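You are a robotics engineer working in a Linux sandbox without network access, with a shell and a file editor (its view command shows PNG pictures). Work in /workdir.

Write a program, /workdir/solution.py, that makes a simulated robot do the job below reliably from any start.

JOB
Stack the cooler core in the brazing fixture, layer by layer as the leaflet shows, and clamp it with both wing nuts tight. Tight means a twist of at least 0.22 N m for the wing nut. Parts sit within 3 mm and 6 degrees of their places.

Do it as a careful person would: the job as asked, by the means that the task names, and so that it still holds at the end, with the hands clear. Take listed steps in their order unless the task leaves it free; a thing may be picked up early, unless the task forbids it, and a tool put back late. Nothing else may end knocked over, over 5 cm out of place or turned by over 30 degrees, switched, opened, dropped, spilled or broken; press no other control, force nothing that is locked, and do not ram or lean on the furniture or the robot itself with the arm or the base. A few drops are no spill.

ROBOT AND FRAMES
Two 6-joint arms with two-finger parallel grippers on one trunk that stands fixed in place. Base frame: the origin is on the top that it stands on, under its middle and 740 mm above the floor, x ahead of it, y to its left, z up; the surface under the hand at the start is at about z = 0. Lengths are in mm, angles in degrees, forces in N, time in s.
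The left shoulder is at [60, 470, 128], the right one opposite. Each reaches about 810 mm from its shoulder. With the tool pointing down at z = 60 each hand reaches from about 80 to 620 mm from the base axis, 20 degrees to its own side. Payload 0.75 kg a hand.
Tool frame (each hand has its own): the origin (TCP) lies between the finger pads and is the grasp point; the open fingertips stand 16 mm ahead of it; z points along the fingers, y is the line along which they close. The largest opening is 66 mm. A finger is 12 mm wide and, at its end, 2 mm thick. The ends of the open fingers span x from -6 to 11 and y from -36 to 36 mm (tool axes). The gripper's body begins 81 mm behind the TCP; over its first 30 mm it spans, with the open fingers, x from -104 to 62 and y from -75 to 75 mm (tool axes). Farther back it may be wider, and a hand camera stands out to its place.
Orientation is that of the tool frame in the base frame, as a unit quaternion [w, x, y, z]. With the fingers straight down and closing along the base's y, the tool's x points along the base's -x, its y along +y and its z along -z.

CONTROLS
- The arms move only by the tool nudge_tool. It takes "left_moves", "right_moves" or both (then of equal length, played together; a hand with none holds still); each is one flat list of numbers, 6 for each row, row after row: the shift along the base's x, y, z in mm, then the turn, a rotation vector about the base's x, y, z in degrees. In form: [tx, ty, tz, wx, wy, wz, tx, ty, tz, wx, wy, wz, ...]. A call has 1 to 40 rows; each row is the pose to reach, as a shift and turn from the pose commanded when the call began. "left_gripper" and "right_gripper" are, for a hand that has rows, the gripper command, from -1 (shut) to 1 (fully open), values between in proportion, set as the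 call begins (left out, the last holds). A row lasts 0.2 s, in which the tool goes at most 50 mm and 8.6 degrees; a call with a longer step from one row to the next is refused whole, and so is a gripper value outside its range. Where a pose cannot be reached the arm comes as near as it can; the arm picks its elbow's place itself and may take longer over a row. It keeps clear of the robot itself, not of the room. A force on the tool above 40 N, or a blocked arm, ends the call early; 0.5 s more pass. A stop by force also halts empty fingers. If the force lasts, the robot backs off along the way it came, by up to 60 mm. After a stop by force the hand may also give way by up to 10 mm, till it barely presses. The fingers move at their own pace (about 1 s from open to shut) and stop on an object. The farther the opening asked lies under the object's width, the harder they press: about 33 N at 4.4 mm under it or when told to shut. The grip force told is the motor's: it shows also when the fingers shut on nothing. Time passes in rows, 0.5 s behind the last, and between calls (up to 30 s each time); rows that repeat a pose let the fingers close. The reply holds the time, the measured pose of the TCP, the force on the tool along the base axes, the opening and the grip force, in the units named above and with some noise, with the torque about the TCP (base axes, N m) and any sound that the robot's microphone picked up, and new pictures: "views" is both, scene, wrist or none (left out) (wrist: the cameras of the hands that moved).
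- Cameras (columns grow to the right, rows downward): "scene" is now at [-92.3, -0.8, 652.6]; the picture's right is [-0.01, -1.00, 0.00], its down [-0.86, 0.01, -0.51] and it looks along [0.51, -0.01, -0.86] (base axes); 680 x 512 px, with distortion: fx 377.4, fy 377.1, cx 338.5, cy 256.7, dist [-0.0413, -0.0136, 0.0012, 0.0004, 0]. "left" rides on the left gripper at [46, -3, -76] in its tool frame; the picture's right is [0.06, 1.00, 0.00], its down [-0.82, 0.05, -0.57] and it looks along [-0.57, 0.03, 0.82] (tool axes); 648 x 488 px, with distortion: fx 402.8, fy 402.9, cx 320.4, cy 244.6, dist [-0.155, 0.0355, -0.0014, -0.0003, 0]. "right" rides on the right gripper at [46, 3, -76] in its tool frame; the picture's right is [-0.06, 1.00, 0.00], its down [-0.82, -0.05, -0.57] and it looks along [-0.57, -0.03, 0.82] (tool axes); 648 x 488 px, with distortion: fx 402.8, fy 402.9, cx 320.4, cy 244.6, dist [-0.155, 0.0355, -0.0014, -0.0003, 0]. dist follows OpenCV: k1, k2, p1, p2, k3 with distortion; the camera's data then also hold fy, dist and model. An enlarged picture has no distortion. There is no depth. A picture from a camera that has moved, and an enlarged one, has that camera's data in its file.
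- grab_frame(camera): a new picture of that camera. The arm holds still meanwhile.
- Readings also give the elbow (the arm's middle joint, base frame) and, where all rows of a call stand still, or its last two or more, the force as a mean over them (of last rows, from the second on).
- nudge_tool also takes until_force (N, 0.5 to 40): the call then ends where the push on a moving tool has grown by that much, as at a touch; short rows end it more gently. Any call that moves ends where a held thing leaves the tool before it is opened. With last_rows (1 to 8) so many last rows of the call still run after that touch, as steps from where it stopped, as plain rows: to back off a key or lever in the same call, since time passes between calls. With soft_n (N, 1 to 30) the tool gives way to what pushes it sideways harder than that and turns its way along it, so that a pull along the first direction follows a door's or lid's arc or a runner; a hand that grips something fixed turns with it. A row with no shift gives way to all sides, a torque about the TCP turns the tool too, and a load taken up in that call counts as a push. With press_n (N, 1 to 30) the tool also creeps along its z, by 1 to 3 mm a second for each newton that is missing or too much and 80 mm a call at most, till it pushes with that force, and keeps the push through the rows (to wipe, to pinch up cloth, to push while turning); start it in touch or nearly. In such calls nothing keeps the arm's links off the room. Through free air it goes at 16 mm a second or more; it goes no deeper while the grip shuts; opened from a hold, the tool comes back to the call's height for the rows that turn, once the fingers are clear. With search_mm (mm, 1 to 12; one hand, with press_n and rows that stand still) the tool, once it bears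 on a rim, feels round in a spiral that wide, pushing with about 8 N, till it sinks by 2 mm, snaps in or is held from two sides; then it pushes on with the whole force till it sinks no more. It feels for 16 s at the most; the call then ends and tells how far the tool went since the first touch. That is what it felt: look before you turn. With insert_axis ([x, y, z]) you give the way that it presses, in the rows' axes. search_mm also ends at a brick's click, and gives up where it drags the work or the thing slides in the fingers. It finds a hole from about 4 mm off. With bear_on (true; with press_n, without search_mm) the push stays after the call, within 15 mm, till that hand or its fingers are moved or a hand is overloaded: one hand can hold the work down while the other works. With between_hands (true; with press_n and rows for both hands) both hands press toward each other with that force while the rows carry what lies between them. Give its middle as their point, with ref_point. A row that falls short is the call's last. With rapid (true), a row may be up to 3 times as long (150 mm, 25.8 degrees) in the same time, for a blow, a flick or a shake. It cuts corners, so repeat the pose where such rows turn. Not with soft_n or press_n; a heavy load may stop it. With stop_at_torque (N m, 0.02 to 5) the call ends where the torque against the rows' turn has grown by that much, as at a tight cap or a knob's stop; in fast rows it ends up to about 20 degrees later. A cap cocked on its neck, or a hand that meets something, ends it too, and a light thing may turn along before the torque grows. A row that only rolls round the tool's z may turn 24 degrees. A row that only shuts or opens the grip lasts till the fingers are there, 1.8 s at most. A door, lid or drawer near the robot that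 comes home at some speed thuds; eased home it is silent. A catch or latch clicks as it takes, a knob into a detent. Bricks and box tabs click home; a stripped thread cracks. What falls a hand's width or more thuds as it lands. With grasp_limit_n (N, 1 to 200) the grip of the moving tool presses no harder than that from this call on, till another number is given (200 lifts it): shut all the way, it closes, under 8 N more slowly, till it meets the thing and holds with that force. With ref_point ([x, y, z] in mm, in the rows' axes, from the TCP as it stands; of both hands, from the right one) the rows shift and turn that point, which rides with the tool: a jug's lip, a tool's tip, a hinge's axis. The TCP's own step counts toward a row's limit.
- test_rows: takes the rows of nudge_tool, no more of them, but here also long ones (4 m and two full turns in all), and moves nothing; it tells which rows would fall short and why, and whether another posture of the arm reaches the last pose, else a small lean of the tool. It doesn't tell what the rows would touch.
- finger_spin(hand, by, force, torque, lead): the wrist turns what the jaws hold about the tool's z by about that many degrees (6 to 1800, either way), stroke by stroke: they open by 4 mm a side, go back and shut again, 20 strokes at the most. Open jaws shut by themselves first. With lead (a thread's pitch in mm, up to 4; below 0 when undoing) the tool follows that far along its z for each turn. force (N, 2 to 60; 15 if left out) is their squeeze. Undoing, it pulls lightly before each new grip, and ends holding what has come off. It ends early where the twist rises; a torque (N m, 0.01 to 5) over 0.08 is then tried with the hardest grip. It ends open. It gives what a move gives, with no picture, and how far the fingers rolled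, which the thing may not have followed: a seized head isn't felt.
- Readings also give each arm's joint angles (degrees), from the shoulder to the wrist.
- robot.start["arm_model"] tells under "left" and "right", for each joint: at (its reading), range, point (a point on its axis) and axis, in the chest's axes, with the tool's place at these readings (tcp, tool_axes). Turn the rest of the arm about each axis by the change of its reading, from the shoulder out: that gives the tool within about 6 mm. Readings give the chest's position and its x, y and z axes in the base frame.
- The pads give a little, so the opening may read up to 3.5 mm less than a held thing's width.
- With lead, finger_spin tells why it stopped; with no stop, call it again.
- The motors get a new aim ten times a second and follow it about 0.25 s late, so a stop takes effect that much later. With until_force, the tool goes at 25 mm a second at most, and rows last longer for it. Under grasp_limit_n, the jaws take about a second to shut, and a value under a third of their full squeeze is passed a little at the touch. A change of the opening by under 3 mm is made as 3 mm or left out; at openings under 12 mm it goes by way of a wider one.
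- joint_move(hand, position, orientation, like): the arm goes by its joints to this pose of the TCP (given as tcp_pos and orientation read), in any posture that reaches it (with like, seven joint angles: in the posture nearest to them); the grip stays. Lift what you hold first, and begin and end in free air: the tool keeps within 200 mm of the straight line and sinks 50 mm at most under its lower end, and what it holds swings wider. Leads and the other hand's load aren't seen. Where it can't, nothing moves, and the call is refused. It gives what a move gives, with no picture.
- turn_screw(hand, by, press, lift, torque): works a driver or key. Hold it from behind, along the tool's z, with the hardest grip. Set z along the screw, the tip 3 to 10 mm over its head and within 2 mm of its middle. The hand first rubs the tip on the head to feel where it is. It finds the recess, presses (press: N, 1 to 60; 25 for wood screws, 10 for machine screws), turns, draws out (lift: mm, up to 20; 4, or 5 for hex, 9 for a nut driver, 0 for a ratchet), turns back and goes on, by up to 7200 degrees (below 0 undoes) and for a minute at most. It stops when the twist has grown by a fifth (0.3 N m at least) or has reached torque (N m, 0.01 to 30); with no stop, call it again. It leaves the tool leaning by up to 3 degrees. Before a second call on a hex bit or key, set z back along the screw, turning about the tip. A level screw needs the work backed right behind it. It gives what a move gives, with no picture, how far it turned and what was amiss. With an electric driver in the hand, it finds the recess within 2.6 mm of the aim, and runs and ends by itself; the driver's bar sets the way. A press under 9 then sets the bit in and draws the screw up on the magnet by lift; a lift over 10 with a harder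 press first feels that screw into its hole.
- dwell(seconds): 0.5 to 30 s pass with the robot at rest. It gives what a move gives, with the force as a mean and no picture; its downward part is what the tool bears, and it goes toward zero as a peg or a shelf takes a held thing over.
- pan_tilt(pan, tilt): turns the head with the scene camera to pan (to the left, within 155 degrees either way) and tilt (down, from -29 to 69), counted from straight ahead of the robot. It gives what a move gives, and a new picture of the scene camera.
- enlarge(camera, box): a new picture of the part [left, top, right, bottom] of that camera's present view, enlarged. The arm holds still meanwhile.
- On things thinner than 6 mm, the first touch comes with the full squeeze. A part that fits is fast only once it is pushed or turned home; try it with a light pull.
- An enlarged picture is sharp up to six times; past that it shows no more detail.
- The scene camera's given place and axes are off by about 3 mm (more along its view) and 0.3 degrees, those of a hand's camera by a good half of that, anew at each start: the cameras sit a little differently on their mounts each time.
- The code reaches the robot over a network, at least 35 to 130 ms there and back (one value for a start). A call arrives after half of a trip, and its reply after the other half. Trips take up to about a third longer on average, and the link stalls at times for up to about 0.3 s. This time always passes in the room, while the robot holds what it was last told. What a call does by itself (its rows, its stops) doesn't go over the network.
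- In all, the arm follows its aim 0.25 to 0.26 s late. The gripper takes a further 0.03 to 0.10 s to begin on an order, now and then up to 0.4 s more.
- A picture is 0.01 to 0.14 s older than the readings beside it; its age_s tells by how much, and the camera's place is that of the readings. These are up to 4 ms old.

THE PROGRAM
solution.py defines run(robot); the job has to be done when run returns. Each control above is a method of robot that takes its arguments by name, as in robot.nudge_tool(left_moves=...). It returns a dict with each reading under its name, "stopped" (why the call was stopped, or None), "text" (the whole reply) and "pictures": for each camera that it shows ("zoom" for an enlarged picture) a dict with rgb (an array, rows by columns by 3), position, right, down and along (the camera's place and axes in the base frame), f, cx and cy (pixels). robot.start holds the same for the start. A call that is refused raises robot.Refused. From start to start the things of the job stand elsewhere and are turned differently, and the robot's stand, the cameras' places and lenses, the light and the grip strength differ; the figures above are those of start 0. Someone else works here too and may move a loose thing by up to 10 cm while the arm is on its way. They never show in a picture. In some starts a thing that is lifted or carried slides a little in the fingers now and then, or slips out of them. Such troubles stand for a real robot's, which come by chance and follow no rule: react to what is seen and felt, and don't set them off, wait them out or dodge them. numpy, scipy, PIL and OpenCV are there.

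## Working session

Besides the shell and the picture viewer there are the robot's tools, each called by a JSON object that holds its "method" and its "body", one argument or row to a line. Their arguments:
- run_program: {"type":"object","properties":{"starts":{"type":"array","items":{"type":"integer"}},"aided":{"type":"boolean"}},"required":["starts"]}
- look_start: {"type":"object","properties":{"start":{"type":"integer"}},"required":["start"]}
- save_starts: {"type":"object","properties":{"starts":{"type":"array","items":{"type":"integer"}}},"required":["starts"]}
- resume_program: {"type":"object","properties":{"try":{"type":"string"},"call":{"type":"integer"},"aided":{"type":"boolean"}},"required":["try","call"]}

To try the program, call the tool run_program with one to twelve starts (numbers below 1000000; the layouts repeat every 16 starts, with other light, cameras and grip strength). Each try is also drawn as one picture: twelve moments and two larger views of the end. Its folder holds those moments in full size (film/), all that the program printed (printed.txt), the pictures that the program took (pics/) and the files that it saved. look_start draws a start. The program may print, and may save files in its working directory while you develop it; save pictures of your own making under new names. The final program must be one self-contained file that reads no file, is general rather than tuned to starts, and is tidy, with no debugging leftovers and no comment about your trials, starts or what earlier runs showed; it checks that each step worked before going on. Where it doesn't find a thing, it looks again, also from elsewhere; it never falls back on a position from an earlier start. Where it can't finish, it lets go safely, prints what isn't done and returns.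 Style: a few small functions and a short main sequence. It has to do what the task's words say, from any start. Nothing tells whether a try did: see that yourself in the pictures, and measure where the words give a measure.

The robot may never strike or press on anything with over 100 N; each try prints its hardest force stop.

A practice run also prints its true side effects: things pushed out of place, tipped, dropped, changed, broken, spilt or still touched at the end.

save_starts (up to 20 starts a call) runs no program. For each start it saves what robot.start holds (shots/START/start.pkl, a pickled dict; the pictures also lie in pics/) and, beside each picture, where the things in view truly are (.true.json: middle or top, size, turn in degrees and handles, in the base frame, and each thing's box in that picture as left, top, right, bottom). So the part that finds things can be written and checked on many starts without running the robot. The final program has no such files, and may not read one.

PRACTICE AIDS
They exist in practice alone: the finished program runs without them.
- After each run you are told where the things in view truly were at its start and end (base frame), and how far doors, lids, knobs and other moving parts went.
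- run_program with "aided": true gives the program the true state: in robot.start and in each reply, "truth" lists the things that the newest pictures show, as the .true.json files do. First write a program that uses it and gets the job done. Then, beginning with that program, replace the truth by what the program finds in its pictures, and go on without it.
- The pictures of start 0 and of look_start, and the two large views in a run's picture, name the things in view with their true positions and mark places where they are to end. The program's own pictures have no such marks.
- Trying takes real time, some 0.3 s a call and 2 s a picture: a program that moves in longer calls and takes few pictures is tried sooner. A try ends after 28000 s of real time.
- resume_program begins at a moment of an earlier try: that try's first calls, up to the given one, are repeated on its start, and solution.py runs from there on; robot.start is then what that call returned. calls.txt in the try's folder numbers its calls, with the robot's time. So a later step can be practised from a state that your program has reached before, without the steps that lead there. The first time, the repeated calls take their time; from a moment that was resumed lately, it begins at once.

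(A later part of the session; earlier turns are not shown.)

```bash
cd /workdir; cat src/40_survey.py src/50_arm.py
```

```text
# ---------------------------------------------------------------- the table as the head camera sees it

MAP_CORNER, MAP_SIZE, MAP_HEIGHT = np.array([-80, -600]), (800, 1240), 5.0
WANTED = {'fixture': 1, 'graphite block': 1, 'thick plate': 2, 'thin sheet': 2, 'wide fin': 2, 'pressure bar': 1,
          'narrow fin': 1, 'long bar': 2, 'short bar': 4, 'wing nut': 2}
ROBOT = [(0, 0, [(25, 50), (700, 30)]), *[(60, y, [(10, 108), (75, 70), (250, 58)]) for y in (-470, 470)]]


def cells(points):
    """Indices into a map, which has one cell to the square mm."""
    return tuple(np.clip(points[..., :2] - MAP_CORNER + 0.5, 0, np.subtract(MAP_SIZE, 1)).astype(int).T)


def paint(image, points, value, corner=MAP_CORNER):
    hull = cv2.convexHull(((points[:, 1::-1] - corner[::-1]) * 16).round().astype(np.int32))
    cv2.fillConvexPoly(image, hull, value, cv2.LINE_8, 4)


def grown(image, by):
    return cv2.dilate(image, cv2.getStructuringElement(cv2.MORPH_ELLIPSE, (2 * by + 1,) * 2))


class TopView:
    """The head camera's pictures laid flat on the table, with where they differ from its bare top."""

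    def __init__(self, views):
        self.views, self.eye = views, views[0].pose[:3, 3]
        layers = np.array([self.laid_flat(view) for view in views])
        best = np.take_along_axis(layers, layers[..., 3:].argmax(0)[None], 0)[0]
        seen, self.light = best[..., 3] > 0, best[..., :3].mean(2)
        tint = cv2.GaussianBlur(best[..., :3] / (3 * self.light[..., None] + 3), (0, 0), 0.7)
        bare = np.median(tint[seen], axis=0)
        for _ in range(2):
            plain = seen & (np.abs(tint - bare).sum(2) < 0.05)
            bare = self.smooth(tint * plain[..., None]) / self.smooth(plain)[..., None]
        self.filled = np.where(seen, np.clip((np.abs(tint - bare).sum(2) - 0.035) / 0.04, 0, 1), 1).astype(np.float32)
        self.light /= self.smooth(self.light * plain) / self.smooth(plain)
        wide = cv2.distanceTransform((self.filled > 0.3).astype(np.uint8), cv2.DIST_L2, 5) > 66
        bulky = cv2.distanceTransform(1 - wide.astype(np.uint8), cv2.DIST_L2, 5) < 70
        self.filled[bulky] *= 0.4
        self.unknown = self.filled.copy()

    @staticmethod
    def laid_flat(view):
        plane = inverse(view.pose) @ frame((*MAP_CORNER, MAP_HEIGHT))
        lens = np.c_[np.r_[np.diag(view.focal), [[0, 0]]], np.r_[view.centre, 1]]
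        margin = view.margin(np.indices(view.size).T).astype(np.float32)
        return cv2.warpPerspective(np.dstack([view.image, margin]), lens @ plane[:3, [1, 0, 3]], MAP_SIZE[::-1],
                                   flags=cv2.INTER_LINEAR | cv2.WARP_INVERSE_MAP)

    @staticmethod
    def smooth(image):
        small = cv2.resize(image.astype(np.float32), None, fx=0.05, fy=0.05, interpolation=cv2.INTER_AREA)
        return cv2.resize(cv2.GaussianBlur(small, (0, 0), 3), MAP_SIZE[::-1]) + 1e-6

    def silhouette(self, kind, pose):
        """A thing's image in the map: the window that it lies in, and the masks of all of it and of its top."""
        def image(points):
            rays = apply(pose, points) - self.eye
            return self.eye + rays * (MAP_HEIGHT - self.eye[2]) / rays[:, 2:]
        points = image(SHAPES[kind].points)
        low, high = np.array(cells(points.min(0) - 10)), np.array(cells(points.max(0) + 10)) + 1
        whole, top = np.zeros((2, *(high - low)), np.uint8)
        for body in SHAPES[kind].bodies:
            paint(whole, image(body), 1, MAP_CORNER + low)
            paint(top, image(body[body[:, 2] > 0.4 * body[:, 2].max()]), 1, MAP_CORNER + low)
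        return np.s_[low[0]:high[0], low[1]:high[1]], whole, top

    def likeness(self, kind, pose, filled=None):
        """Near 1 where a thing of that kind fills its image and has bare table round it."""
        window, whole, top = self.silhouette(kind, pose)
        filled = (self.unknown if filled is None else filled)[window]
        inside = min(cv2.mean(filled, part)[0] for part in (top, top & grown(1 - top, 4)))
        return inside - cv2.mean(filled, grown(whole, 6) - grown(whole, 1))[0]

    def merit(self, kind, pose):
        """The likeness, less a fine for a wrong tone: the graphite is darker than the table, the plates lighter."""
        window, _, top = self.silhouette(kind, pose)
        lighter = np.median(self.light[window][top > 0]) - 0.95
        wrong = lighter if kind == 'graphite block' else -lighter if kind in ON_RACK else 0
        return self.likeness(kind, pose) - np.clip(wrong, 0, 0.3)

    def explain(self, thing):
        window, whole, _ = self.silhouette(thing.kind, thing.pose)
        self.unknown[window][grown(whole, 3) > 0] = 0

    def proposals(self, kind):
        """The places (x, y, yaw) where a box of that kind's size fits best."""
        length, width = np.array(SIZES[kind][:2]) // 4 * 2 + 1
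        small = cv2.resize(self.unknown, None, fx=0.5, fy=0.5, interpolation=cv2.INTER_AREA)
        found, rise = [], (RACK_TOP * (kind in ON_RACK) + SIZES[kind][2] / 2 - MAP_HEIGHT) / self.eye[2]
        for yaw in range(0, 180, 5):
            turn = cv2.getRotationMatrix2D(np.divide(small.shape[::-1], 2), -yaw, 1)
            turn[:, 2] += 370 - np.divide(small.shape[::-1], 2)
            turned = cv2.warpAffine(small, turn, (740, 740), borderValue=1)
            box, near, far = (cv2.boxFilter(turned, -1, (int(width + rim), int(length + rim)), normalize=False)
                              for rim in (0, 2, 10))
            merit = box / (length * width) - (far - near) / (8 * (length + width + 12))
            for i, j in np.argwhere((merit > 0.3) & (merit == cv2.dilate(merit, np.ones((9, 9))))):
                place = 2 * (cv2.invertAffineTransform(turn) @ (j, i, 1))[::-1] + MAP_CORNER + 0.5
                found.append((merit[i, j], *(place + (self.eye[:2] - place) * rise), yaw))
        best = []
        for _, *place in sorted(found, reverse=True):
            inside = np.abs(place[:2] - MAP_CORNER - np.divide(MAP_SIZE, 2)) < np.divide(MAP_SIZE, 2) - 30
            if len(best) < 14 and inside.all() and all(np.hypot(*np.subtract(place, other)[:2]) > 25 for other in best):
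                best.append(place)
        return best

    def settle(self, kind, place):
        """The pose near a place at which a thing of that kind fits its image best."""
        def pose(x):
            return flat(x[0], x[1], RACK_TOP * (kind in ON_RACK), x[2])

        def unlike(x):
            return -self.likeness(kind, pose(x), self.filled)
        if kind == 'wing nut':
            place = min((np.add(place, (*shift, turn)) for shift in product((-6, 0, 6), repeat=2)
                         for turn in range(0, 180, 20)), key=unlike)
        simplex = np.vstack([np.zeros(3), np.diag([4, 4, 300 / max(SIZES[kind])])]) + place
        options = {'initial_simplex': simplex, 'xatol': 0.3, 'fatol': 0.01}
        return pose(minimize(unlike, place, method='Nelder-Mead', options=options).x)

    def tallest_unknown(self):
        """For each place, how tall something unexplained may stand there and still fit the picture."""
        there = cv2.morphologyEx((self.unknown > 0.3).astype(np.uint8), cv2.MORPH_OPEN, np.ones((7, 7)))
        solid, heights = there, there * np.float32(15)
        for height in range(15, 200, 10):
            scale = (self.eye[2] - MAP_HEIGHT) / (self.eye[2] - height)
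            stretch = np.c_[np.eye(2) * scale, (self.eye[:2] - MAP_CORNER)[::-1] * (1 - scale)]
            solid = solid & cv2.warpAffine(there, stretch, MAP_SIZE[::-1], borderValue=1,
                                           flags=cv2.INTER_NEAREST | cv2.WARP_INVERSE_MAP)
            heights += solid * np.float32(10)
        heights[:45 - MAP_CORNER[0]] = 0
        for x, y, rings in ROBOT:
            paint(heights, circle(x, y, 0, rings[0][1] + 15), 0)
        return heights


def missing(things):
    """The kinds of which there are too few, each as often as it lacks."""
    return [kind for kind, count in WANTED.items() for _ in range(count - sum(t.kind == kind for t in things))]


def take_stock(top, things):
    """Keeps the things that still lie where they did, and finds those that are missing."""
    things = [t for t in things if t.stacked or t.kind == 'fixture' or top.likeness(t.kind, t.pose) > 0.6]
    for thing in things:
        top.explain(thing)
    for group in (SIZES.keys() - {'short bar', 'wing nut'}, {'short bar', 'wing nut'}):
        found = [Thing(kind, top.settle(kind, place))
                 for kind in sorted(group & set(missing(things))) for place in top.proposals(kind)]
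        while found := [t for t in found if t.kind in missing(things) and top.merit(t.kind, t.pose) > 0.45]:
            best = max(found, key=lambda t: top.merit(t.kind, t.pose))
            found.remove(best)
            if top.merit(best.kind, best.pose) + sharpen(top.views, best) > 1.25:
                things.append(best)
                top.explain(best)
    return things


def head_shots(views, things, poses):
    """The views that show one of the things, each with its scene; poses(x) gives the map's and the things'."""
    def scene(view):
        def items(x):
            world, places = poses(x)
            back = inverse(view.pose) @ world
            return [(thing.shape, back @ place, 1) for thing, place in zip(things, places)]
        return items
    middles = np.array([thing.pose[:3, 3] for thing in things])
    return [(view, scene(view)) for view in views
            if view.margin(view.pixels(apply(inverse(view.pose), middles))).max() > -40]


def sharpen(views, thing):
    """Shifts and turns a thing on its support till its edges fit; gives the share of them that was found."""
    def pose(x):
        return thing.pose @ flat(x[0], x[1], 0, x[2])
    shots = head_shots(views, [thing], lambda x: (np.eye(4), [pose(x)]))
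    if not shots:
        return 0
    fit = Fit(shots, spread(2, 2, 3), reaches=(3, 2, 2))
    thing.pose = pose(fit.x)
    return fit.quality()


class Head:
    """The scene camera. It keeps one aim, so that all its pictures share one error."""

    TILES = [(left, top, left + 240, top + 181) for top in (108, 282) for left in (10, 220, 430)]

    def __init__(self, robot):
        self.robot, self.correction = robot, np.eye(4)
        self.whole = View(robot.pan_tilt(pan=0, tilt=58)['pictures']['scene'])

    def enlarged(self, box):
        view = View(self.robot.enlarge(camera='scene', box=[int(edge) for edge in box])['pictures']['zoom'])
        view.pose = self.correction @ view.pose
        return view

    def tiles(self):
        return [self.enlarged(box) for box in self.TILES]

    def close_up(self, points):
        pixels = self.whole.pixels(apply(inverse(self.correction @ self.whole.pose), points))
        half = self.whole.size * max((np.ptp(pixels, axis=0) / self.whole.size).max() + 0.02, 1 / 6) / 2
        middle = np.clip((pixels.min(0) + pixels.max(0)) / 2, half, self.whole.size - half)
        return self.enlarged([*(middle - half), *(middle + half)])

    def level(self, views, things):
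        """Corrects the camera's height and lean, and the views', so that the big things have their known sizes."""
        things = [thing for thing in things if 'fin' not in thing.kind and thing.size[0] > 100]
        eye = views[0].pose[:3, 3]

        def poses(x):
            error = frame(eye) @ frame((0, 0, x[0]), (x[1], x[2], 0)) @ frame(-eye)
            places = []
            for thing, (dx, dy, dz, turn) in zip(things, x[3:].reshape(-1, 4)):
                seen, ray = apply(error, thing.pose[:3, 3]), error[:3, :3] @ (thing.pose[:3, 3] - eye)
                middle = seen + ray * (thing.pose[2, 3] + dz - seen[2]) / ray[2]
                places.append(flat(*(middle + (dx, dy, 0)), yaw_of(thing.pose) + turn))
            return inverse(error), places
        prior = spread(6, 0.4, 0.4, *[(2, 2, 3 if thing.kind in ON_RACK else 0.1, 2) for thing in things])
        self.correction = inverse(poses(Fit(head_shots(views, things, poses), prior).x)[0])
        for view in views:
            view.pose = self.correction @ view.pose

# ---------------------------------------------------------------- the arms

DOWN = frame(turn=(0, 180, 0))
JOINTS = [0, 1, 3, 4, 5, 6]
WAIST, SHOULDER, ELBOW, ROLL, PITCH, SPIN = range(6)
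FULL_GAP = 66.0
SCATTER = np.array([0.06, 0.12, 0.08, 0.08, 0.08, 0.08])
STIFFNESS = np.array([150, 150, 150, 20, 20, 20])  # N m a radian


def pointing_down(x, y, z, yaw=0, lean=0):
    return flat(x, y, z, yaw) @ DOWN @ frame(turn=(0, lean, 0))


class Chain:
    """An arm's links, as its model tells them."""

    def __init__(self, model, chest):
        self.zero, self.limits, self.axes = (np.array(model[key])[JOINTS] for key in ('at', 'range', 'axis'))
        self.limits[ELBOW, 0] = 19
        self.axes /= np.linalg.norm(self.axes, axis=1, keepdims=True)
        self.pivots = np.array(model['point'])[JOINTS] + chest
        self.tool = from_axes(model['tool_axes'], np.add(model['tcp'], chest))
        self.sense = np.sign(self.axes[SPIN] @ self.tool[:3, 2])

    def motion(self, joints):
        """The tool's pose, and its shift and turn along the base's axes for a degree of each joint."""
        pose, axes, pivots = np.eye(4), [], []
        for axis, pivot, angle in zip(self.axes, self.pivots, joints - self.zero):
            axes.append(pose[:3, :3] @ axis)
            pivots.append(apply(pose, pivot))
            link = frame(turn=axis * angle)
            link[:3, 3] = pivot - link[:3, :3] @ pivot
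            pose = pose @ link
        pose = pose @ self.tool
        return pose, np.c_[np.radians(np.cross(axes, pose[:3, 3] - pivots)), axes].T

    def pose(self, joints):
        return self.motion(joints)[0]

    def solve(self, pose, joints=None):
        """The joints for a pose, next to the given ones or else with the elbow up; None if out of reach."""
        if joints is None:
            bearing = pose[:3, 3] - self.pivots[WAIST]
            joints = np.array([np.degrees(np.arctan2(bearing[1], bearing[0])) * self.axes[WAIST, 2], 10, 80, 0, 80, 0])
            start = self.pose(joints)
            joints[SPIN] = step_between(start, pose)[5] * self.sense
        for _ in range(25):
            now, slopes = self.motion(joints)
            step = np.linalg.solve(slopes.T @ slopes + 1e-4 * np.eye(6), slopes.T @ row_between(now, pose))
            joints = joints + step * min(1, 25 / (np.abs(step).max() + 1e-9))
            if np.abs(step).max() < 1e-3:
                return joints
        return None


class Arm:
    """One arm with its gripper and camera. Its poses are the true ones, in the head camera's map.

    The errors of its readings are six joint offsets, a shift of its foot and six of the camera's mount.
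    A joint rests anywhere between two lags behind its aim, and moves only once the aim has passed one.
    """

    def __init__(self, robot, hand):
        self.robot, self.hand, self.side = robot, hand, 1 if hand == 'left' else -1
        self.chain = Chain(robot.start['arm_model'][hand], robot.start['chest position'])
        self.errors, self.doubt = np.zeros(15), spread(1.5, 1.5, 1.5, 2.5, 2.5, 2, [3] * 3, [1.5] * 3, [0.2] * 3)
        self.lags = np.array([(-0.12, 0.18), (-0.05, 0.55), (0, 0.75), (-0.12, 0.2), (-0.2, 0.15), (-0.15, 0.2)])
        self.held, self.hold, self.grip, self.halted = None, None, None, False
        self.read(robot.start)
        self.aim = self.joints
        self.mount = inverse(self.chain.tool) @ View(robot.start['pictures'][hand]).pose

    def read(self, reply):
        self.reply, self.gap = reply, reply[f'{self.hand}_finger_gap']
        told = frame(reply[f'{self.hand}_tcp_pos'])
        told[:3, :3] = Rotation.from_quat(np.roll(reply[f'{self.hand}_orientation'], -1)).as_matrix()
        joints = np.array(reply[f'{self.hand}_joint angles'])[JOINTS]
        pose, slopes = self.chain.motion(joints)
        self.joints = joints + np.linalg.solve(slopes.T @ slopes + np.eye(6), slopes.T @ row_between(pose, told))

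    def pose_at(self, joints, errors=None):
        errors = self.errors if errors is None else errors
        return frame(errors[6:9]) @ self.chain.pose(joints + errors[:6])

    @property
    def pose(self):
        return self.pose_at(self.joints)

    def joints_for(self, pose, near=None, spare=1):
        """The readings at which the tool truly has that pose; None if it can't, with some degrees to spare."""
        joints = self.chain.solve(frame(-self.errors[6:9]) @ pose, None if near is None else near + self.errors[:6])
        if joints is None:
            return None
        joints -= self.errors[:6]
        if near is None:
            joints[SPIN] = (joints[SPIN] + 180) % 360 - 180
        room = np.minimum(joints - self.chain.limits[:, 0], self.chain.limits[:, 1] - joints)
        return joints if (room > spare).all() else None

    def need(self, pose, near=None):
        joints = self.joints_for(pose, near)
        if joints is None:
            raise Trouble(f'the {self.hand} arm does not reach {pose[:3, 3].round()}')
        return joints

    # ------------------------------------------------------------ moving

    def sag(self, joints):
        """How far each joint yields to a weight of 1 N on the tool."""
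        return -np.degrees(np.degrees(self.chain.motion(joints)[1][2]) / 1000 / STIFFNESS)

    def strain(self, joints, weight):
        """The torque on the shoulder, in N m, from the arm itself and a weight on the tool."""
        own = np.sin(np.radians(joints[SHOULDER] + np.array([11.3, joints[ELBOW]]))) @ (6.8, 4.15)
        return own + weight * np.radians(self.sag(joints)[SHOULDER]) * STIFFNESS[SHOULDER]

    def lags_at(self, joints):
        """How far each joint rests behind its aim after a turn up and down; both grow with the load."""
        carried = self.sag(joints) * (self.held.weight if self.held else 0)
        own = np.outer(np.arange(6) == SHOULDER, (0.04, 0.235)) * self.strain(joints, 0)
        return self.lags + own + carried[:, None]

    def send(self, aims, **options):
        """Plays a list of joint aims, one row each. Gives why the robot stopped, or None."""
        for first in range(0, len(aims), 20):
            start, part, lag = self.chain.pose(self.aim), aims[first:first + 20], self.joints - self.aim
            rows = np.array([row_between(start, self.chain.pose(aim)) for aim in part])
            for before, turn in zip(rows[:, 3:], rows[1:, 3:]):
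                if np.linalg.norm(turn - before) > 180:
                    turn -= 360 * turn / np.linalg.norm(turn)
            self.read(self.robot.nudge_tool(**{f'{self.hand}_moves': rows.ravel().tolist()}, **options))
            self.aim = part[-1]
            if stopped := self.reply['stopped']:
                self.aim, self.halted = self.joints - lag, True
            if self.held and ('left the tool' in (stopped or '') or self.gap < self.hold.width / 2):
                lost, self.held = self.held, None
                lost.astray = True
                raise Trouble(f'the {lost.kind} slipped out of the {self.hand} hand')
            if stopped:
                return stopped
        return None

    def jump(self, joints):
        """Goes by the joints to an aim that is told outright, so that the aim is known again."""
        pose = self.chain.pose(joints)
        self.read(self.robot.joint_move(
            hand=self.hand, position=pose[:3, 3].tolist(), like=np.insert(joints, 2, 0).tolist(),
            orientation=np.roll(Rotation.from_matrix(pose[:3, :3]).as_quat(), 1).tolist()))
        self.aim, self.halted = joints, False

    def follow(self, path, push=None, **options):
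        """Leads the joints along a path of readings with their lags taken up, then slackens the aim against creep.

        Where the tool may touch something, push is how hard it bears down, in N. Elsewhere, what is
        left of the way tells how the lags have changed.
        """
        turns = np.diff(np.vstack([self.joints, path]), axis=0)
        moving = np.abs(turns).sum(0) > 0.04
        edge = np.arange(6), (turns[-2:].sum(0) < 0).astype(int)
        slack = self.lags_at(path[-1]).mean(1)
        lag, taut = self.joints - self.aim, np.where(moving, self.lags_at(path[-1])[edge], slack)
        taut -= self.sag(path[-1]) * (push or 0)
        shares = np.minimum(np.arange(1, len(path) + 1) / np.ceil(len(path) / 3), 1)
        aims = [joints - lag - (taut - lag) * share for joints, share in zip(path, shares)]
        if stopped := self.send(aims + [aims[-1]] * 3 + [path[-1] - slack], **options):
            raise Trouble(f'the {self.hand} arm was stopped: {stopped}')
        if push is None and not self.halted:
            left = np.clip(self.joints - path[-1], -1, 1) * moving
            self.lags += 0.25 * left[:, None]
            self.lags[edge] += 0.35 * left

    def line(self, goal, pace):
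        """The joints along a straight line to a pose, eased at both ends, with rows of up to pace mm."""
        start, row = self.pose, row_between(self.pose, goal)
        count = int(np.ceil(1.57 * max(np.linalg.norm(row[:3]) / pace, np.linalg.norm(row[3:]) / 7)))
        path = [self.joints]
        for share in eased(count):
            pose = frame(turn=row[3:] * share) @ start
            pose[:3, 3] = start[:3, 3] + row[:3] * share
            path.append(self.need(pose, path[-1]))
        return path[1:]

    def glide(self, goal, pace=25, **options):
        self.follow(self.line(goal, pace), **options)

    def swing(self, start, end):
        """The joints on the way between two postures, never lower than the line between the tool's heights."""
        ends = self.pose_at(start), self.pose_at(end)
        poses = [self.pose_at(start + (end - start) * share) for share in np.linspace(0, 1, 9)]
        rows = np.array([row_between(a, b) for a, b in zip(poses, poses[1:])])
        size = max(np.linalg.norm(rows[:, :3], axis=1).max() / 40, np.linalg.norm(rows[:, 3:], axis=1).max() / 7)
        path = []
        for share in eased(int(np.ceil(1.57 * 8 * size))):
            joints = start + (end - start) * share
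            pose = self.pose_at(joints)
            lack = ends[0][2, 3] * (1 - share) + ends[1][2, 3] * share - pose[2, 3]
            higher = self.joints_for(raised(pose, lack), joints) if lack > 0.1 else None
            path.append(joints if higher is None else higher)
        return path

    def travel(self, goal, **options):
        self.follow(self.swing(self.joints, self.need(goal)), **options)

    def trim(self, goal, within=0.6, rounds=4, **options):
        """Nudges those joints that bring the fingertips nearest to their goal in spite of their scatter."""
        weights = np.array([1, 1, 0.25, 0.5, 0.5, 1])
        for _ in range(rounds):
            error = row_between(self.pose @ frame(TIP), goal @ frame(TIP)) * weights
            if np.linalg.norm(error) < within:
                break
            slopes = self.chain.motion(self.joints + self.errors[:6])[1]
            slopes[:3] += np.radians(np.cross(slopes[3:].T, self.pose[:3, :3] @ TIP)).T
            slopes *= weights[:, None]
            steps = [np.linalg.lstsq(slopes * moving, error, rcond=None)[0] for moving in product((0, 1), repeat=6)]
            step = min(steps[1:], key=lambda step: np.sum((slopes @ step - error) ** 2)
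                       + np.sum((slopes * SCATTER * (np.abs(step) > 1e-6)) ** 2))
            self.follow([self.joints + step], **options)

    def reach(self, goal, pace=25, **options):
        self.glide(goal, pace, **options)
        self.trim(goal)

    @property
    def spin(self):
        """The last joint's angle, counted the way that a nut is screwed on."""
        return self.joints[SPIN] * self.chain.sense

    def spin_to(self, spin, pace, **options):
        """Waits for the jaws, then turns the last joint alone. Gives why the robot stopped, or None."""
        angle = spin - self.spin
        turns = np.r_[0, 0, np.linspace(0, angle, int(np.ceil(abs(angle) / pace)) + 1), angle]
        return self.send(list(self.aim + np.outer(turns * self.chain.sense, np.arange(6) == SPIN)), **options)

    def set_gap(self, gap, **options):
        self.send([self.aim] * 2, **self.jaws(gap), **options)

    def jaws(self, gap):
        return {f'{self.hand}_gripper': float(np.clip(2 * gap / FULL_GAP - 1, -1, 1))}

    def park(self):
        joints = self.need(pointing_down(230, 520 * self.side, 260))
        if np.abs(joints - self.joints).max() > 8:
            self.follow(self.swing(self.joints, joints))
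            self.jump(self.aim)

    def stretch(self, poses):
        """How far the wrist is from the shoulder at a pose."""
        return np.linalg.norm(poses[..., :3, 3] - 200 * poses[..., :3, 2] - self.chain.pivots[SHOULDER], axis=-1)

    # ------------------------------------------------------------ seeing

    def camera(self, errors=None):
        """The hand camera's pose in the tool's frame."""
        errors = self.errors if errors is None else errors
        return frame(errors[9:12], errors[12:]) @ self.mount

    def picture(self):
        """A picture from the hand with the fingers masked; the readings are renewed from its place."""
        view = View(self.robot.grab_frame(camera=self.hand)['pictures'][self.hand])
        self.joints = self.chain.solve(view.pose @ inverse(self.mount), self.joints)
        for body in on_jaws(FINGER, self.gap) + on_jaws(KNUCKLE, self.gap):
            view.cover(apply(inverse(self.camera()), body), 5)
        view.pose = self.pose @ self.camera()
        return view

    def hide_in(self, view):
        """Masks the gripper in a view of the head camera."""
        for body in [*on_jaws(FINGER, self.gap), HAND_RAIL, HAND_BODY * (1, 0.35, 1)]:
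            view.cover(apply(inverse(view.pose) @ self.pose, body), 6)
        return view

    def first_pictures(self):
        yield self.robot.start['pictures'][self.hand]
        yield self.robot.grab_frame(camera=self.hand)['pictures'][self.hand]

    def find_mount(self, picture):
        """Measures how the camera sits on the gripper from where the fingertips show."""
        fingers = Shape(*on_jaws(FINGER, self.gap))

        def scene(x):
            return [(fingers, inverse(self.camera(np.r_[np.zeros(9), x])), 1)]
        view, prior = View(picture), self.doubt[9:, 9:]
        view.open[250:] = 0
        fit = Fit([(view, scene)], prior, search(view, scene, prior, (8, 5, 3)))
        if fit.quality() > 0.5:
            self.errors[9:], self.doubt[9:, 9:] = fit.x, fit.covariance + spread([0.15] * 3, [0.02] * 3)
        return fit.quality() > 0.5

    def take_bearings(self, things):
        """Compares a picture with the map and corrects the errors by it. Tells whether they matched."""
        view = self.picture()
        back = inverse(view.pose)
        slopes = np.array([step_between(view.pose, self.pose_at(self.joints, errors) @ self.camera(errors)) / 0.01
                           for errors in self.errors + np.eye(15) / 100]).T
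        prior = slopes @ self.doubt @ slopes.T + spread([0.4] * 3, [0.08] * 3)
        marks = [(t.shape, back @ t.pose, 0 if 'fin' in t.kind else 1) for t in things]

        def scene(x):
            undo = inverse(frame(x[:3], x[3:]))
            return [(shape, undo @ pose, weight) for shape, pose, weight in marks]
        fit = Fit([(view, scene)], prior, search(view, scene, prior))
        if fit.quality() > 0.6:
            gain = self.doubt @ slopes.T @ np.linalg.inv(prior)
            self.errors = self.errors + gain @ fit.x
            self.doubt = self.doubt - gain @ (prior - fit.covariance) @ gain.T
        return fit.quality() > 0.6


def eased(count):
    """Shares of a way, from just past 0 to 1, that begin and end slowly."""
    return (1 - np.cos(np.linspace(0, np.pi, max(count, 1) + 1)[1:])) / 2
```

```bash
cd /workdir; cat src/60_bench.py src/70_handling.py
```

```text
# ---------------------------------------------------------------- the bench, and where a hand fits

TRAVEL_HEIGHT, LOOK_HEIGHT = 140, 30
HALF_TURN = flat(yaw=180)


def lattice(corners, spacing):
    """Points all through a body that is given by its eight corners."""
    points = np.reshape(corners, (2, 2, 2, 3)).astype(float)
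    for axis in range(3):
        ends = np.moveaxis(points, axis, 0)
        count = int(np.linalg.norm(ends[1] - ends[0], axis=-1).max() / spacing[axis]) + 2
        points = np.moveaxis(np.linspace(ends[0], ends[1], count), 0, axis)
    return points.reshape(-1, 3)


FINGER_POINTS = np.vstack([lattice(FINGER, (6, 6, 3)), lattice(KNUCKLE, (7, 7, 30))])
BODY_POINTS = np.vstack([lattice(HAND_CAMERA, (7, 7, 30)), lattice(HAND_BODY, (8, 8, 90))])


class Hold:
    """A way to grip a thing: the tool's pose in its frame, the width between the jaws, and what it costs."""

    def __init__(self, kind, offset, lean, roll=0, crosswise=False):
        self.width = SIZES[kind][not crosswise]
        self.opening = min(self.width + 14, FULL_GAP)
        roll *= np.degrees(np.arcsin(7.5 / self.opening))
        height = (4.3 if roll else GRIPS[kind][0]) + 5.15 * abs(np.sin(np.radians(lean)))
        self.pose = (flat(yaw=90 * crosswise) @ frame((offset, 0, height), (roll, 0, 0))
                     @ pointing_down(0, 0, 0, 0, lean) @ frame(-TIP))
        self.cost = (lean / 10) ** 2 + (offset / (7 if kind == 'pressure bar' else 12)) ** 2 + 6 * bool(roll) + crosswise


def holds(kind, rough):
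    """The holds that suit the fixture, or also rougher ones that only serve to bring a thing nearer; cheapest first."""
    offsets = {'wing nut': [-TIP[0]], 'short bar': [0]}.get(kind, [0, -10, 10, -20, 20])
    leans = range(-40, 41, 5) if rough else [0] if kind == 'wing nut' else range(-25, 26, 5)
    found = [Hold(kind, *choice) for choice in product(offsets, leans, (0, -1, 1) if rough else [0])]
    if rough and kind == 'short bar':
        found += [Hold(kind, offset, lean, crosswise=True) for offset, lean in product((0, -15, 15), leans)]
    return sorted(found, key=lambda hold: hold.cost)


class Bench:
    """The robot, the things of the job, and a map of how high everything stands."""

    def __init__(self, robot):
        self.arms = [Arm(robot, hand) for hand in ('left', 'right')]
        for arm in self.arms:
            arm.park()
            if not any(arm.find_mount(picture) for picture in arm.first_pictures()):
                raise Trouble(f'the {arm.hand} camera does not show its fingers')
        self.head, self.things = Head(robot), []
        views = self.head.tiles()
        self.head.level(views, take_stock(TopView(views), []))
        self.survey(views)
        if 'fixture' in missing(self.things):
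            raise Trouble('the fixture is not to be seen')
        self.fixture = next(thing for thing in self.things if thing.kind == 'fixture')
        if self.fixture.pose[0, 1] < 0:
            self.fixture.pose = self.fixture.pose @ HALF_TURN
        self.check_fixture()
        for arm in self.arms:
            self.calibrate(arm)

    def survey(self, views=None):
        """Maps the table anew with both arms out of the way."""
        for arm in self.arms:
            arm.park()
        top = TopView(views or self.head.tiles())
        self.things = take_stock(top, self.things)
        self.unknown = grown(top.tallest_unknown(), 2)
        self.room = cv2.distanceTransform((np.maximum(self.unknown, self.heights()) < 100).astype(np.uint8),
                                          cv2.DIST_L2, 5)

    def close_up(self):
        return self.head.close_up(apply(self.fixture.pose, self.fixture.shape.points))

    def check_fixture(self):
        locate(self.close_up(), self.fixture, spread(1, 1, 0.3, 0.05, 0.05, 0.5), self.stack())

    def calibrate(self, arm):
        """Lets an arm take its bearings from several sides."""
        (x, y), side = self.fixture.pose[:2, 3], arm.side
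        matched = 0
        for place in [(x, y + 130 * side, 230, -90 * side, 0), (x + 140, 200 * side, 200, 0, 0),
                      (x + 30, 330 * side, 180, -90 * side, -15), (x, y + 50 * side, 150, -90 * side, 10),
                      (x + 120, 170 * side, 160, -150 * side, 0), (x + 170, 280 * side, 160, -40 * side, 15)]:
            if arm.joints_for(pointing_down(*place)) is not None:
                arm.travel(pointing_down(*place))
                matched += arm.take_bearings(self.landmarks())
        arm.park()
        if matched < 3:
            raise Trouble(f'the {arm.hand} arm did not find its bearings')

    def landmarks(self):
        return [thing for thing in self.things if thing.sure]

    def stack(self):
        return [thing for thing in self.things if thing.stacked]

    def loose(self, kind):
        return [thing for thing in self.things if thing.kind == kind and not thing.stacked]

    def heights(self, without=None):
        """The map of the robot and the known things; the stack is left out, as the fingers only meet its sides."""
        bodies = [post(x, y, ring) for x, y, rings in ROBOT for ring in rings]
        for thing in self.things:
            if thing is not without and not thing.stacked:
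                bodies += [apply(thing.pose, body) for body in thing.shape.bodies]
        heights = np.zeros(MAP_SIZE, np.float32)
        for body in sorted(bodies, key=lambda body: body[:, 2].max()):
            paint(heights, body, body[:, 2].max())
        return grown(heights, 2)

    def hover(self, arm, pose):
        """The nearest pose at travelling height, within reach, where the hand has room to turn."""
        shifts = np.array([(x, y, TRAVEL_HEIGHT - pose[2, 3]) for x, y in product(range(-200, 201, 10), repeat=2)])
        poses = np.repeat(pose[None], len(shifts), 0)
        poses[:, :3, 3] += shifts
        fine = (arm.stretch(poses) < 590) & (self.room[cells(poses[:, :3, 3] - 90 * pose[:3, 2])] > 135)
        return poses[np.argmin(np.linalg.norm(shifts, axis=1) + 1e3 * ~fine)]

    def effort(self, arm, hold, place, rise, heights):
        """What it costs an arm to come down on a place, the last part straight; inf if it can't."""
        pose = place @ hold.pose
        high = raised(pose, rise)
        if max(arm.stretch(pose), arm.stretch(high)) > 603:
            return np.inf
        hover = self.hover(arm, high)
        postures = [arm.joints_for(p) for p in (pose, high, hover)]
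        if any(joints is None for joints in postures) or np.ptp(postures, axis=0).max() > 100:
            return np.inf
        hand = np.vstack([BODY_POINTS, *on_jaws(FINGER_POINTS, hold.opening)])
        way = [apply(high, hand) + share * (hover - high)[:3, 3] for share in np.linspace(0, 1, 6)]
        points = np.array([apply(pose, hand), *way])
        known, unknown = (ground[cells(points)].T > np.maximum(points[..., 2] - 3, 0)
                          for ground in (heights, self.unknown))
        if known[:, :len(BODY_POINTS)].any():
            return np.inf
        straight = max(0, 45 - min(joints[ELBOW] for joints in postures[:2])) / 15
        return straight ** 2 + 30 * known.any() + known.sum() + 4 * unknown.any() + unknown.sum() / 50

    def plan(self, thing, start, goal, rise, rough=False):
        """The cheapest way to carry a thing between two poses: (cost, arm, hold, start, goal)."""
        best, heights = (np.inf, None, None, None, None), self.heights(without=thing)

        def easier_way_round(arm, hold, pose, rise):
            return min(((self.effort(arm, hold, place, rise, heights), place) for place in (pose, pose @ HALF_TURN)),
                       key=lambda entry: entry[0])
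        for hold, arm in product(holds(thing.kind, rough), self.arms):
            if hold.cost < best[0]:
                taking, taken = easier_way_round(arm, hold, start, LOOK_HEIGHT)
                if hold.cost + taking < best[0]:
                    leaving, left = easier_way_round(arm, hold, goal, rise)
                    if hold.cost + taking + leaving < best[0]:
                        best = hold.cost + taking + leaving, arm, hold, taken, left
        return best

    def free_spots(self, thing):
        """Bare places on the table for a thing, those that both arms reach best coming first."""
        taken = grown(np.uint8(np.maximum(self.unknown, self.heights(without=thing)) > 0), 16)
        outline = lattice(block(*thing.size), (10, 10, 99))
        spots = [flat(x, y, 0, yaw) for x, y, yaw in product(range(140, 480, 20), range(-300, 301, 20), (0, 45, 90, 135))]
        spots = [spot for spot in spots if not taken[cells(apply(spot, outline))].any()]
        return sorted(spots, key=lambda spot: max(arm.stretch(spot @ DOWN) for arm in self.arms))


# ---------------------------------------------------------------- taking, carrying and leaving things

def approach(bench, arm, pose):
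    """Brings a hand to travelling height near a pose, with the other arm out of the way."""
    for other in bench.arms:
        if other is not arm:
            other.park()
    arm.travel(bench.hover(arm, pose))


def lower(arm, goal, pace=8, within=2, **options):
    """Goes down to a pose, bearing down a little harder whenever it falls short."""
    push = 0
    for _ in range(4):
        arm.glide(goal, pace, push=push, **options)
        short = arm.pose[2, 3] - goal[2, 3]
        push += short / -(arm.chain.motion(arm.joints)[1][2] @ arm.sag(arm.joints))
        if short < within or push > 8:
            break
    if short > within + 1.5:
        raise Trouble(f'the {arm.hand} hand met something {short:.0f} mm too early')


def rise(bench, arm, height):
    """Goes straight up as far as the arm reaches, to that height at most, and then to travelling height."""
    for lift in np.arange(height - arm.pose[2, 3], 3, -5):
        if arm.joints_for(raised(arm.pose, lift), arm.joints) is not None:
            arm.glide(raised(arm.pose, lift), 15)
            break
    arm.glide(bench.hover(arm, arm.pose))
    if arm.halted:
        arm.jump(arm.aim)


def look_at(bench, arm, thing, hold):
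    """Brings the open hand close over a thing, and gives the thing as the hand's camera sees it."""
    approach(bench, arm, raised(thing.pose @ hold.pose, LOOK_HEIGHT))
    arm.take_bearings(bench.landmarks())
    seen, others = Thing(thing.kind, thing.pose), [other for other in bench.things if other is not thing]
    for _ in range(3):
        aimed = seen.pose
        lower(arm, raised(aimed @ hold.pose, LOOK_HEIGHT), 25, 6, **arm.jaws(FULL_GAP))
        if locate(arm.picture(), seen, spread(4, 4, 1 if thing.sure else 3, 0.3, 0.3, 3), others) is None:
            raise Trouble(f'the {thing.kind} is not where it was')
        if np.abs(step_between(aimed, seen.pose)[[0, 1, 5]]).max() < 4:
            break
    return seen


def sort_plates(bench):
    """Tells the thick plates from the thin sheets by how high their tops lie on the rack."""
    plates, tops = [thing for thing in bench.things if not thing.sure], []
    for plate in plates:
        _, arm, hold, plate.pose, _ = bench.plan(plate, plate.pose, plate.pose, LOOK_HEIGHT)
        if arm is None:
            raise Trouble('no arm reaches one of the plates')
        seen = look_at(bench, arm, plate, hold)
        tops.append(seen.pose[2, 3] + seen.size[2])
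        plate.pose = flat(*seen.pose[:2, 3], RACK_TOP, yaw_of(seen.pose))
        rise(bench, arm, 0)
    for kind, k in zip(sorted(plate.kind for plate in plates), np.argsort(tops)[::-1]):
        plates[k].kind, plates[k].sure = kind, True


def take(bench, arm, thing, hold):
    """Grips a thing and lifts it."""
    seen = look_at(bench, arm, thing, hold)
    goal = seen.pose @ hold.pose
    arm.glide(raised(goal, 18), **arm.jaws(hold.opening))
    lower(arm, goal)
    arm.trim(goal, 1, 3, push=0)
    arm.set_gap(0, grasp_limit_n=GRIPS[thing.kind][1])
    if not -6 < arm.gap - hold.width < 2:
        raise Trouble(f'the jaws closed to {arm.gap:.0f} mm on the {thing.kind}')
    arm.held, arm.grip = thing, inverse(arm.pose) @ seen.pose
    arm.grip[1, 3] = inverse(hold.pose)[1, 3]
    rise(bench, arm, goal[2, 3] + LOOK_HEIGHT)


def check_grip(arm):
    """Measures by the hand's camera how the held thing sits in the fingers. Gives the view and the doubt left."""
    thing, view = arm.held, arm.picture()
    thing.pose = arm.pose @ arm.grip
    doubt = locate(view, thing, spread(3, 1, 2, 0.7, 3, 0.7), must_tell=[int(thing.size[0] > 100)])
    if doubt is None:
        raise Trouble(f'the {thing.kind} does not show between the fingers')
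    arm.grip = inverse(arm.pose) @ thing.pose
    return view, doubt


def check_aim(bench, arm):
    """Measures the held thing against the fixture: a long one from the head, a short one from the hand."""
    view, doubt = check_grip(arm)
    thing, error = arm.held, spread([0.8] * 3, [0.15] * 3)
    if thing.size[0] > 100:
        locate(arm.hide_in(bench.close_up()), thing, doubt + error)
    else:
        seen = Thing('fixture', bench.fixture.pose)
        locate(view, seen, error, [thing, *bench.stack()])
        thing.pose = bench.fixture.pose @ inverse(seen.pose) @ thing.pose
    if thing.kind == 'narrow fin':
        thing.pose = frame(-arm.grip[1, 3] * arm.pose[:3, 1]) @ thing.pose
    arm.grip = inverse(arm.pose) @ thing.pose


def let_go(bench, arm, height):
    """Opens the fingers a little and draws the hand away upward."""
    arm.held.pose = arm.pose @ arm.grip
    arm.set_gap(arm.gap + 11)
    arm.held = None
    rise(bench, arm, height)


def set_down(bench, arm, spot):
    """Leaves the held thing on the table or the rack."""
    thing, goal = arm.held, spot @ inverse(arm.grip)
    approach(bench, arm, raised(goal, LOOK_HEIGHT))
    lower(arm, raised(goal, LOOK_HEIGHT), 25, 6)
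    lower(arm, goal)
    let_go(bench, arm, goal[2, 3] + LOOK_HEIGHT)
    thing.pose = flat(*thing.pose[:2, 3], spot[2, 3], yaw_of(thing.pose))


def fetch(bench, kind, goal, clearance):
    """Takes the handiest thing of a kind in a grip that suits the goal, by way of a free spot if no arm reaches both.

    Gives the arm, and the goal turned the way round that suits it.
    """
    if not bench.loose(kind):
        raise Trouble(f'no {kind} is to be seen')
    plans = [(*bench.plan(thing, thing.pose, goal, clearance), thing, False) for thing in bench.loose(kind)]
    if min(plan[0] for plan in plans) > 5 and kind != 'thin sheet':
        for thing in bench.loose(kind):
            for spot in bench.free_spots(thing)[:40:5]:
                cost, *rest = bench.plan(thing, thing.pose, spot, LOOK_HEIGHT, rough=True)
                plans.append((cost + 4 + bench.plan(thing, spot, goal, clearance)[0], *rest, thing, True))
    cost, arm, hold, start, end, thing, relay = min(plans, key=lambda plan: plan[0])
    if cost == np.inf:
        raise Trouble(f'no arm can bring the {kind} to its place')
    thing.pose = thing.home = start
    take(bench, arm, thing, hold)
    if not relay:
        return arm, end
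    set_down(bench, arm, end)
    return fetch(bench, kind, goal, clearance)


# ---------------------------------------------------------------- the stack

def plain(kind):
    return [(kind, [(0, 0, 3), (0, 0, 0)])]


def fin_layer(fin, bar, axis, place):
    """One bar, the fin slid up to it, and the other bar let down along the studs or pins into the room that is left."""
    def way(*points):
        return [(*np.multiply(axis, along), height) for along, height in points]
    return [(bar, way((place - 0.5, 3), (place - 0.5, 0))),
            (fin, way((-5.6, 2), (3.5, 1))),
            (bar, way((1.2 - place, 14), (-1.5 - place, 13), (-1.5 - place, 0)))]


WIDE, NARROW = fin_layer('wide fin', 'short bar', (1, 0), 75), fin_layer('narrow fin', 'long bar', (0, 1), 22)
LAYERS = [plain('thick plate'), WIDE, plain('thin sheet'), NARROW, plain('thin sheet'), WIDE, plain('thick plate'),
          plain('graphite block'), plain('pressure bar')]


def line_up(bench, arm, pose):
    """Brings the held thing to a pose just over the studs, and makes sure by the cameras that it is there."""
    approach(bench, arm, pose @ inverse(arm.grip))
    check_grip(arm)
    arm.reach(pose @ inverse(arm.grip))
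    for _ in range(3):
        check_aim(bench, arm)
        error = step_between(pose, arm.pose @ arm.grip)
        arm.trim(pose @ inverse(arm.grip))
        if np.abs(error[[0, 1, 5]] * (1, 1, 1.5)).max() < 1.2:
            return
    raise Trouble(f'the {arm.held.kind} does not come to rest over its place')


def in_place(bench, arm, thing):
    """Checks by the head camera that a part lies where it should."""
    seen = Thing(thing.kind, thing.pose)
    screens = [other for other in bench.stack() if other is not thing] + [bench.fixture]
    if locate(arm.hide_in(bench.close_up()), seen, spread(2, 2, 1, 1, 1, 1.5), screens) is None:
        return False
    error = np.abs(step_between(thing.pose, seen.pose))
    if thing.kind in CRESTS:
        error[CRESTS[thing.kind][0]] = 0
    return (error < (2.5, 2.5, 2.5, 4, 3, 4)).all()


def stack_part(bench, kind, way, level, crowded):
    """Brings a part and lowers it, along points of the fixture's frame, onto the layer whose top is at that level."""
    x, y, _ = way[0]
    planned = bench.fixture.pose @ flat(x, y, level + 4 - min(GRIPS[kind][0], 0))
    arm, entry = fetch(bench, kind, planned, STUD_TOP + 1 - level)
    thing, turn = arm.held, inverse(planned) @ entry
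    line_up(bench, arm, raised(entry, STUD_TOP + 1 - level))
    tips = apply(inverse(arm.grip), FINGER[[0, 4]])[:, 2].min()
    lowest = max(0, 0.7 + 10 * crowded - tips)
    poses = [bench.fixture.pose @ flat(x, y, level + max(z, lowest)) @ turn @ inverse(arm.grip) for x, y, z in way]
    lower(arm, poses[0])
    if 'bar' in kind or 'fin' in kind:
        arm.trim(poses[0], 1, 2, push=0)
    for pose in poses[1:]:
        lower(arm, pose, 3)
    let_go(bench, arm, STUD_TOP + 25)
    x, y, _ = way[-1]
    thing.pose = bench.fixture.pose @ flat(np.clip(x, -75, 75) * ('bar' in kind), y * ('bar' in kind), level)
    if not in_place(bench, arm, thing):
        raise Trouble(f'the {kind} does not lie in its place')
    thing.stacked = True
```

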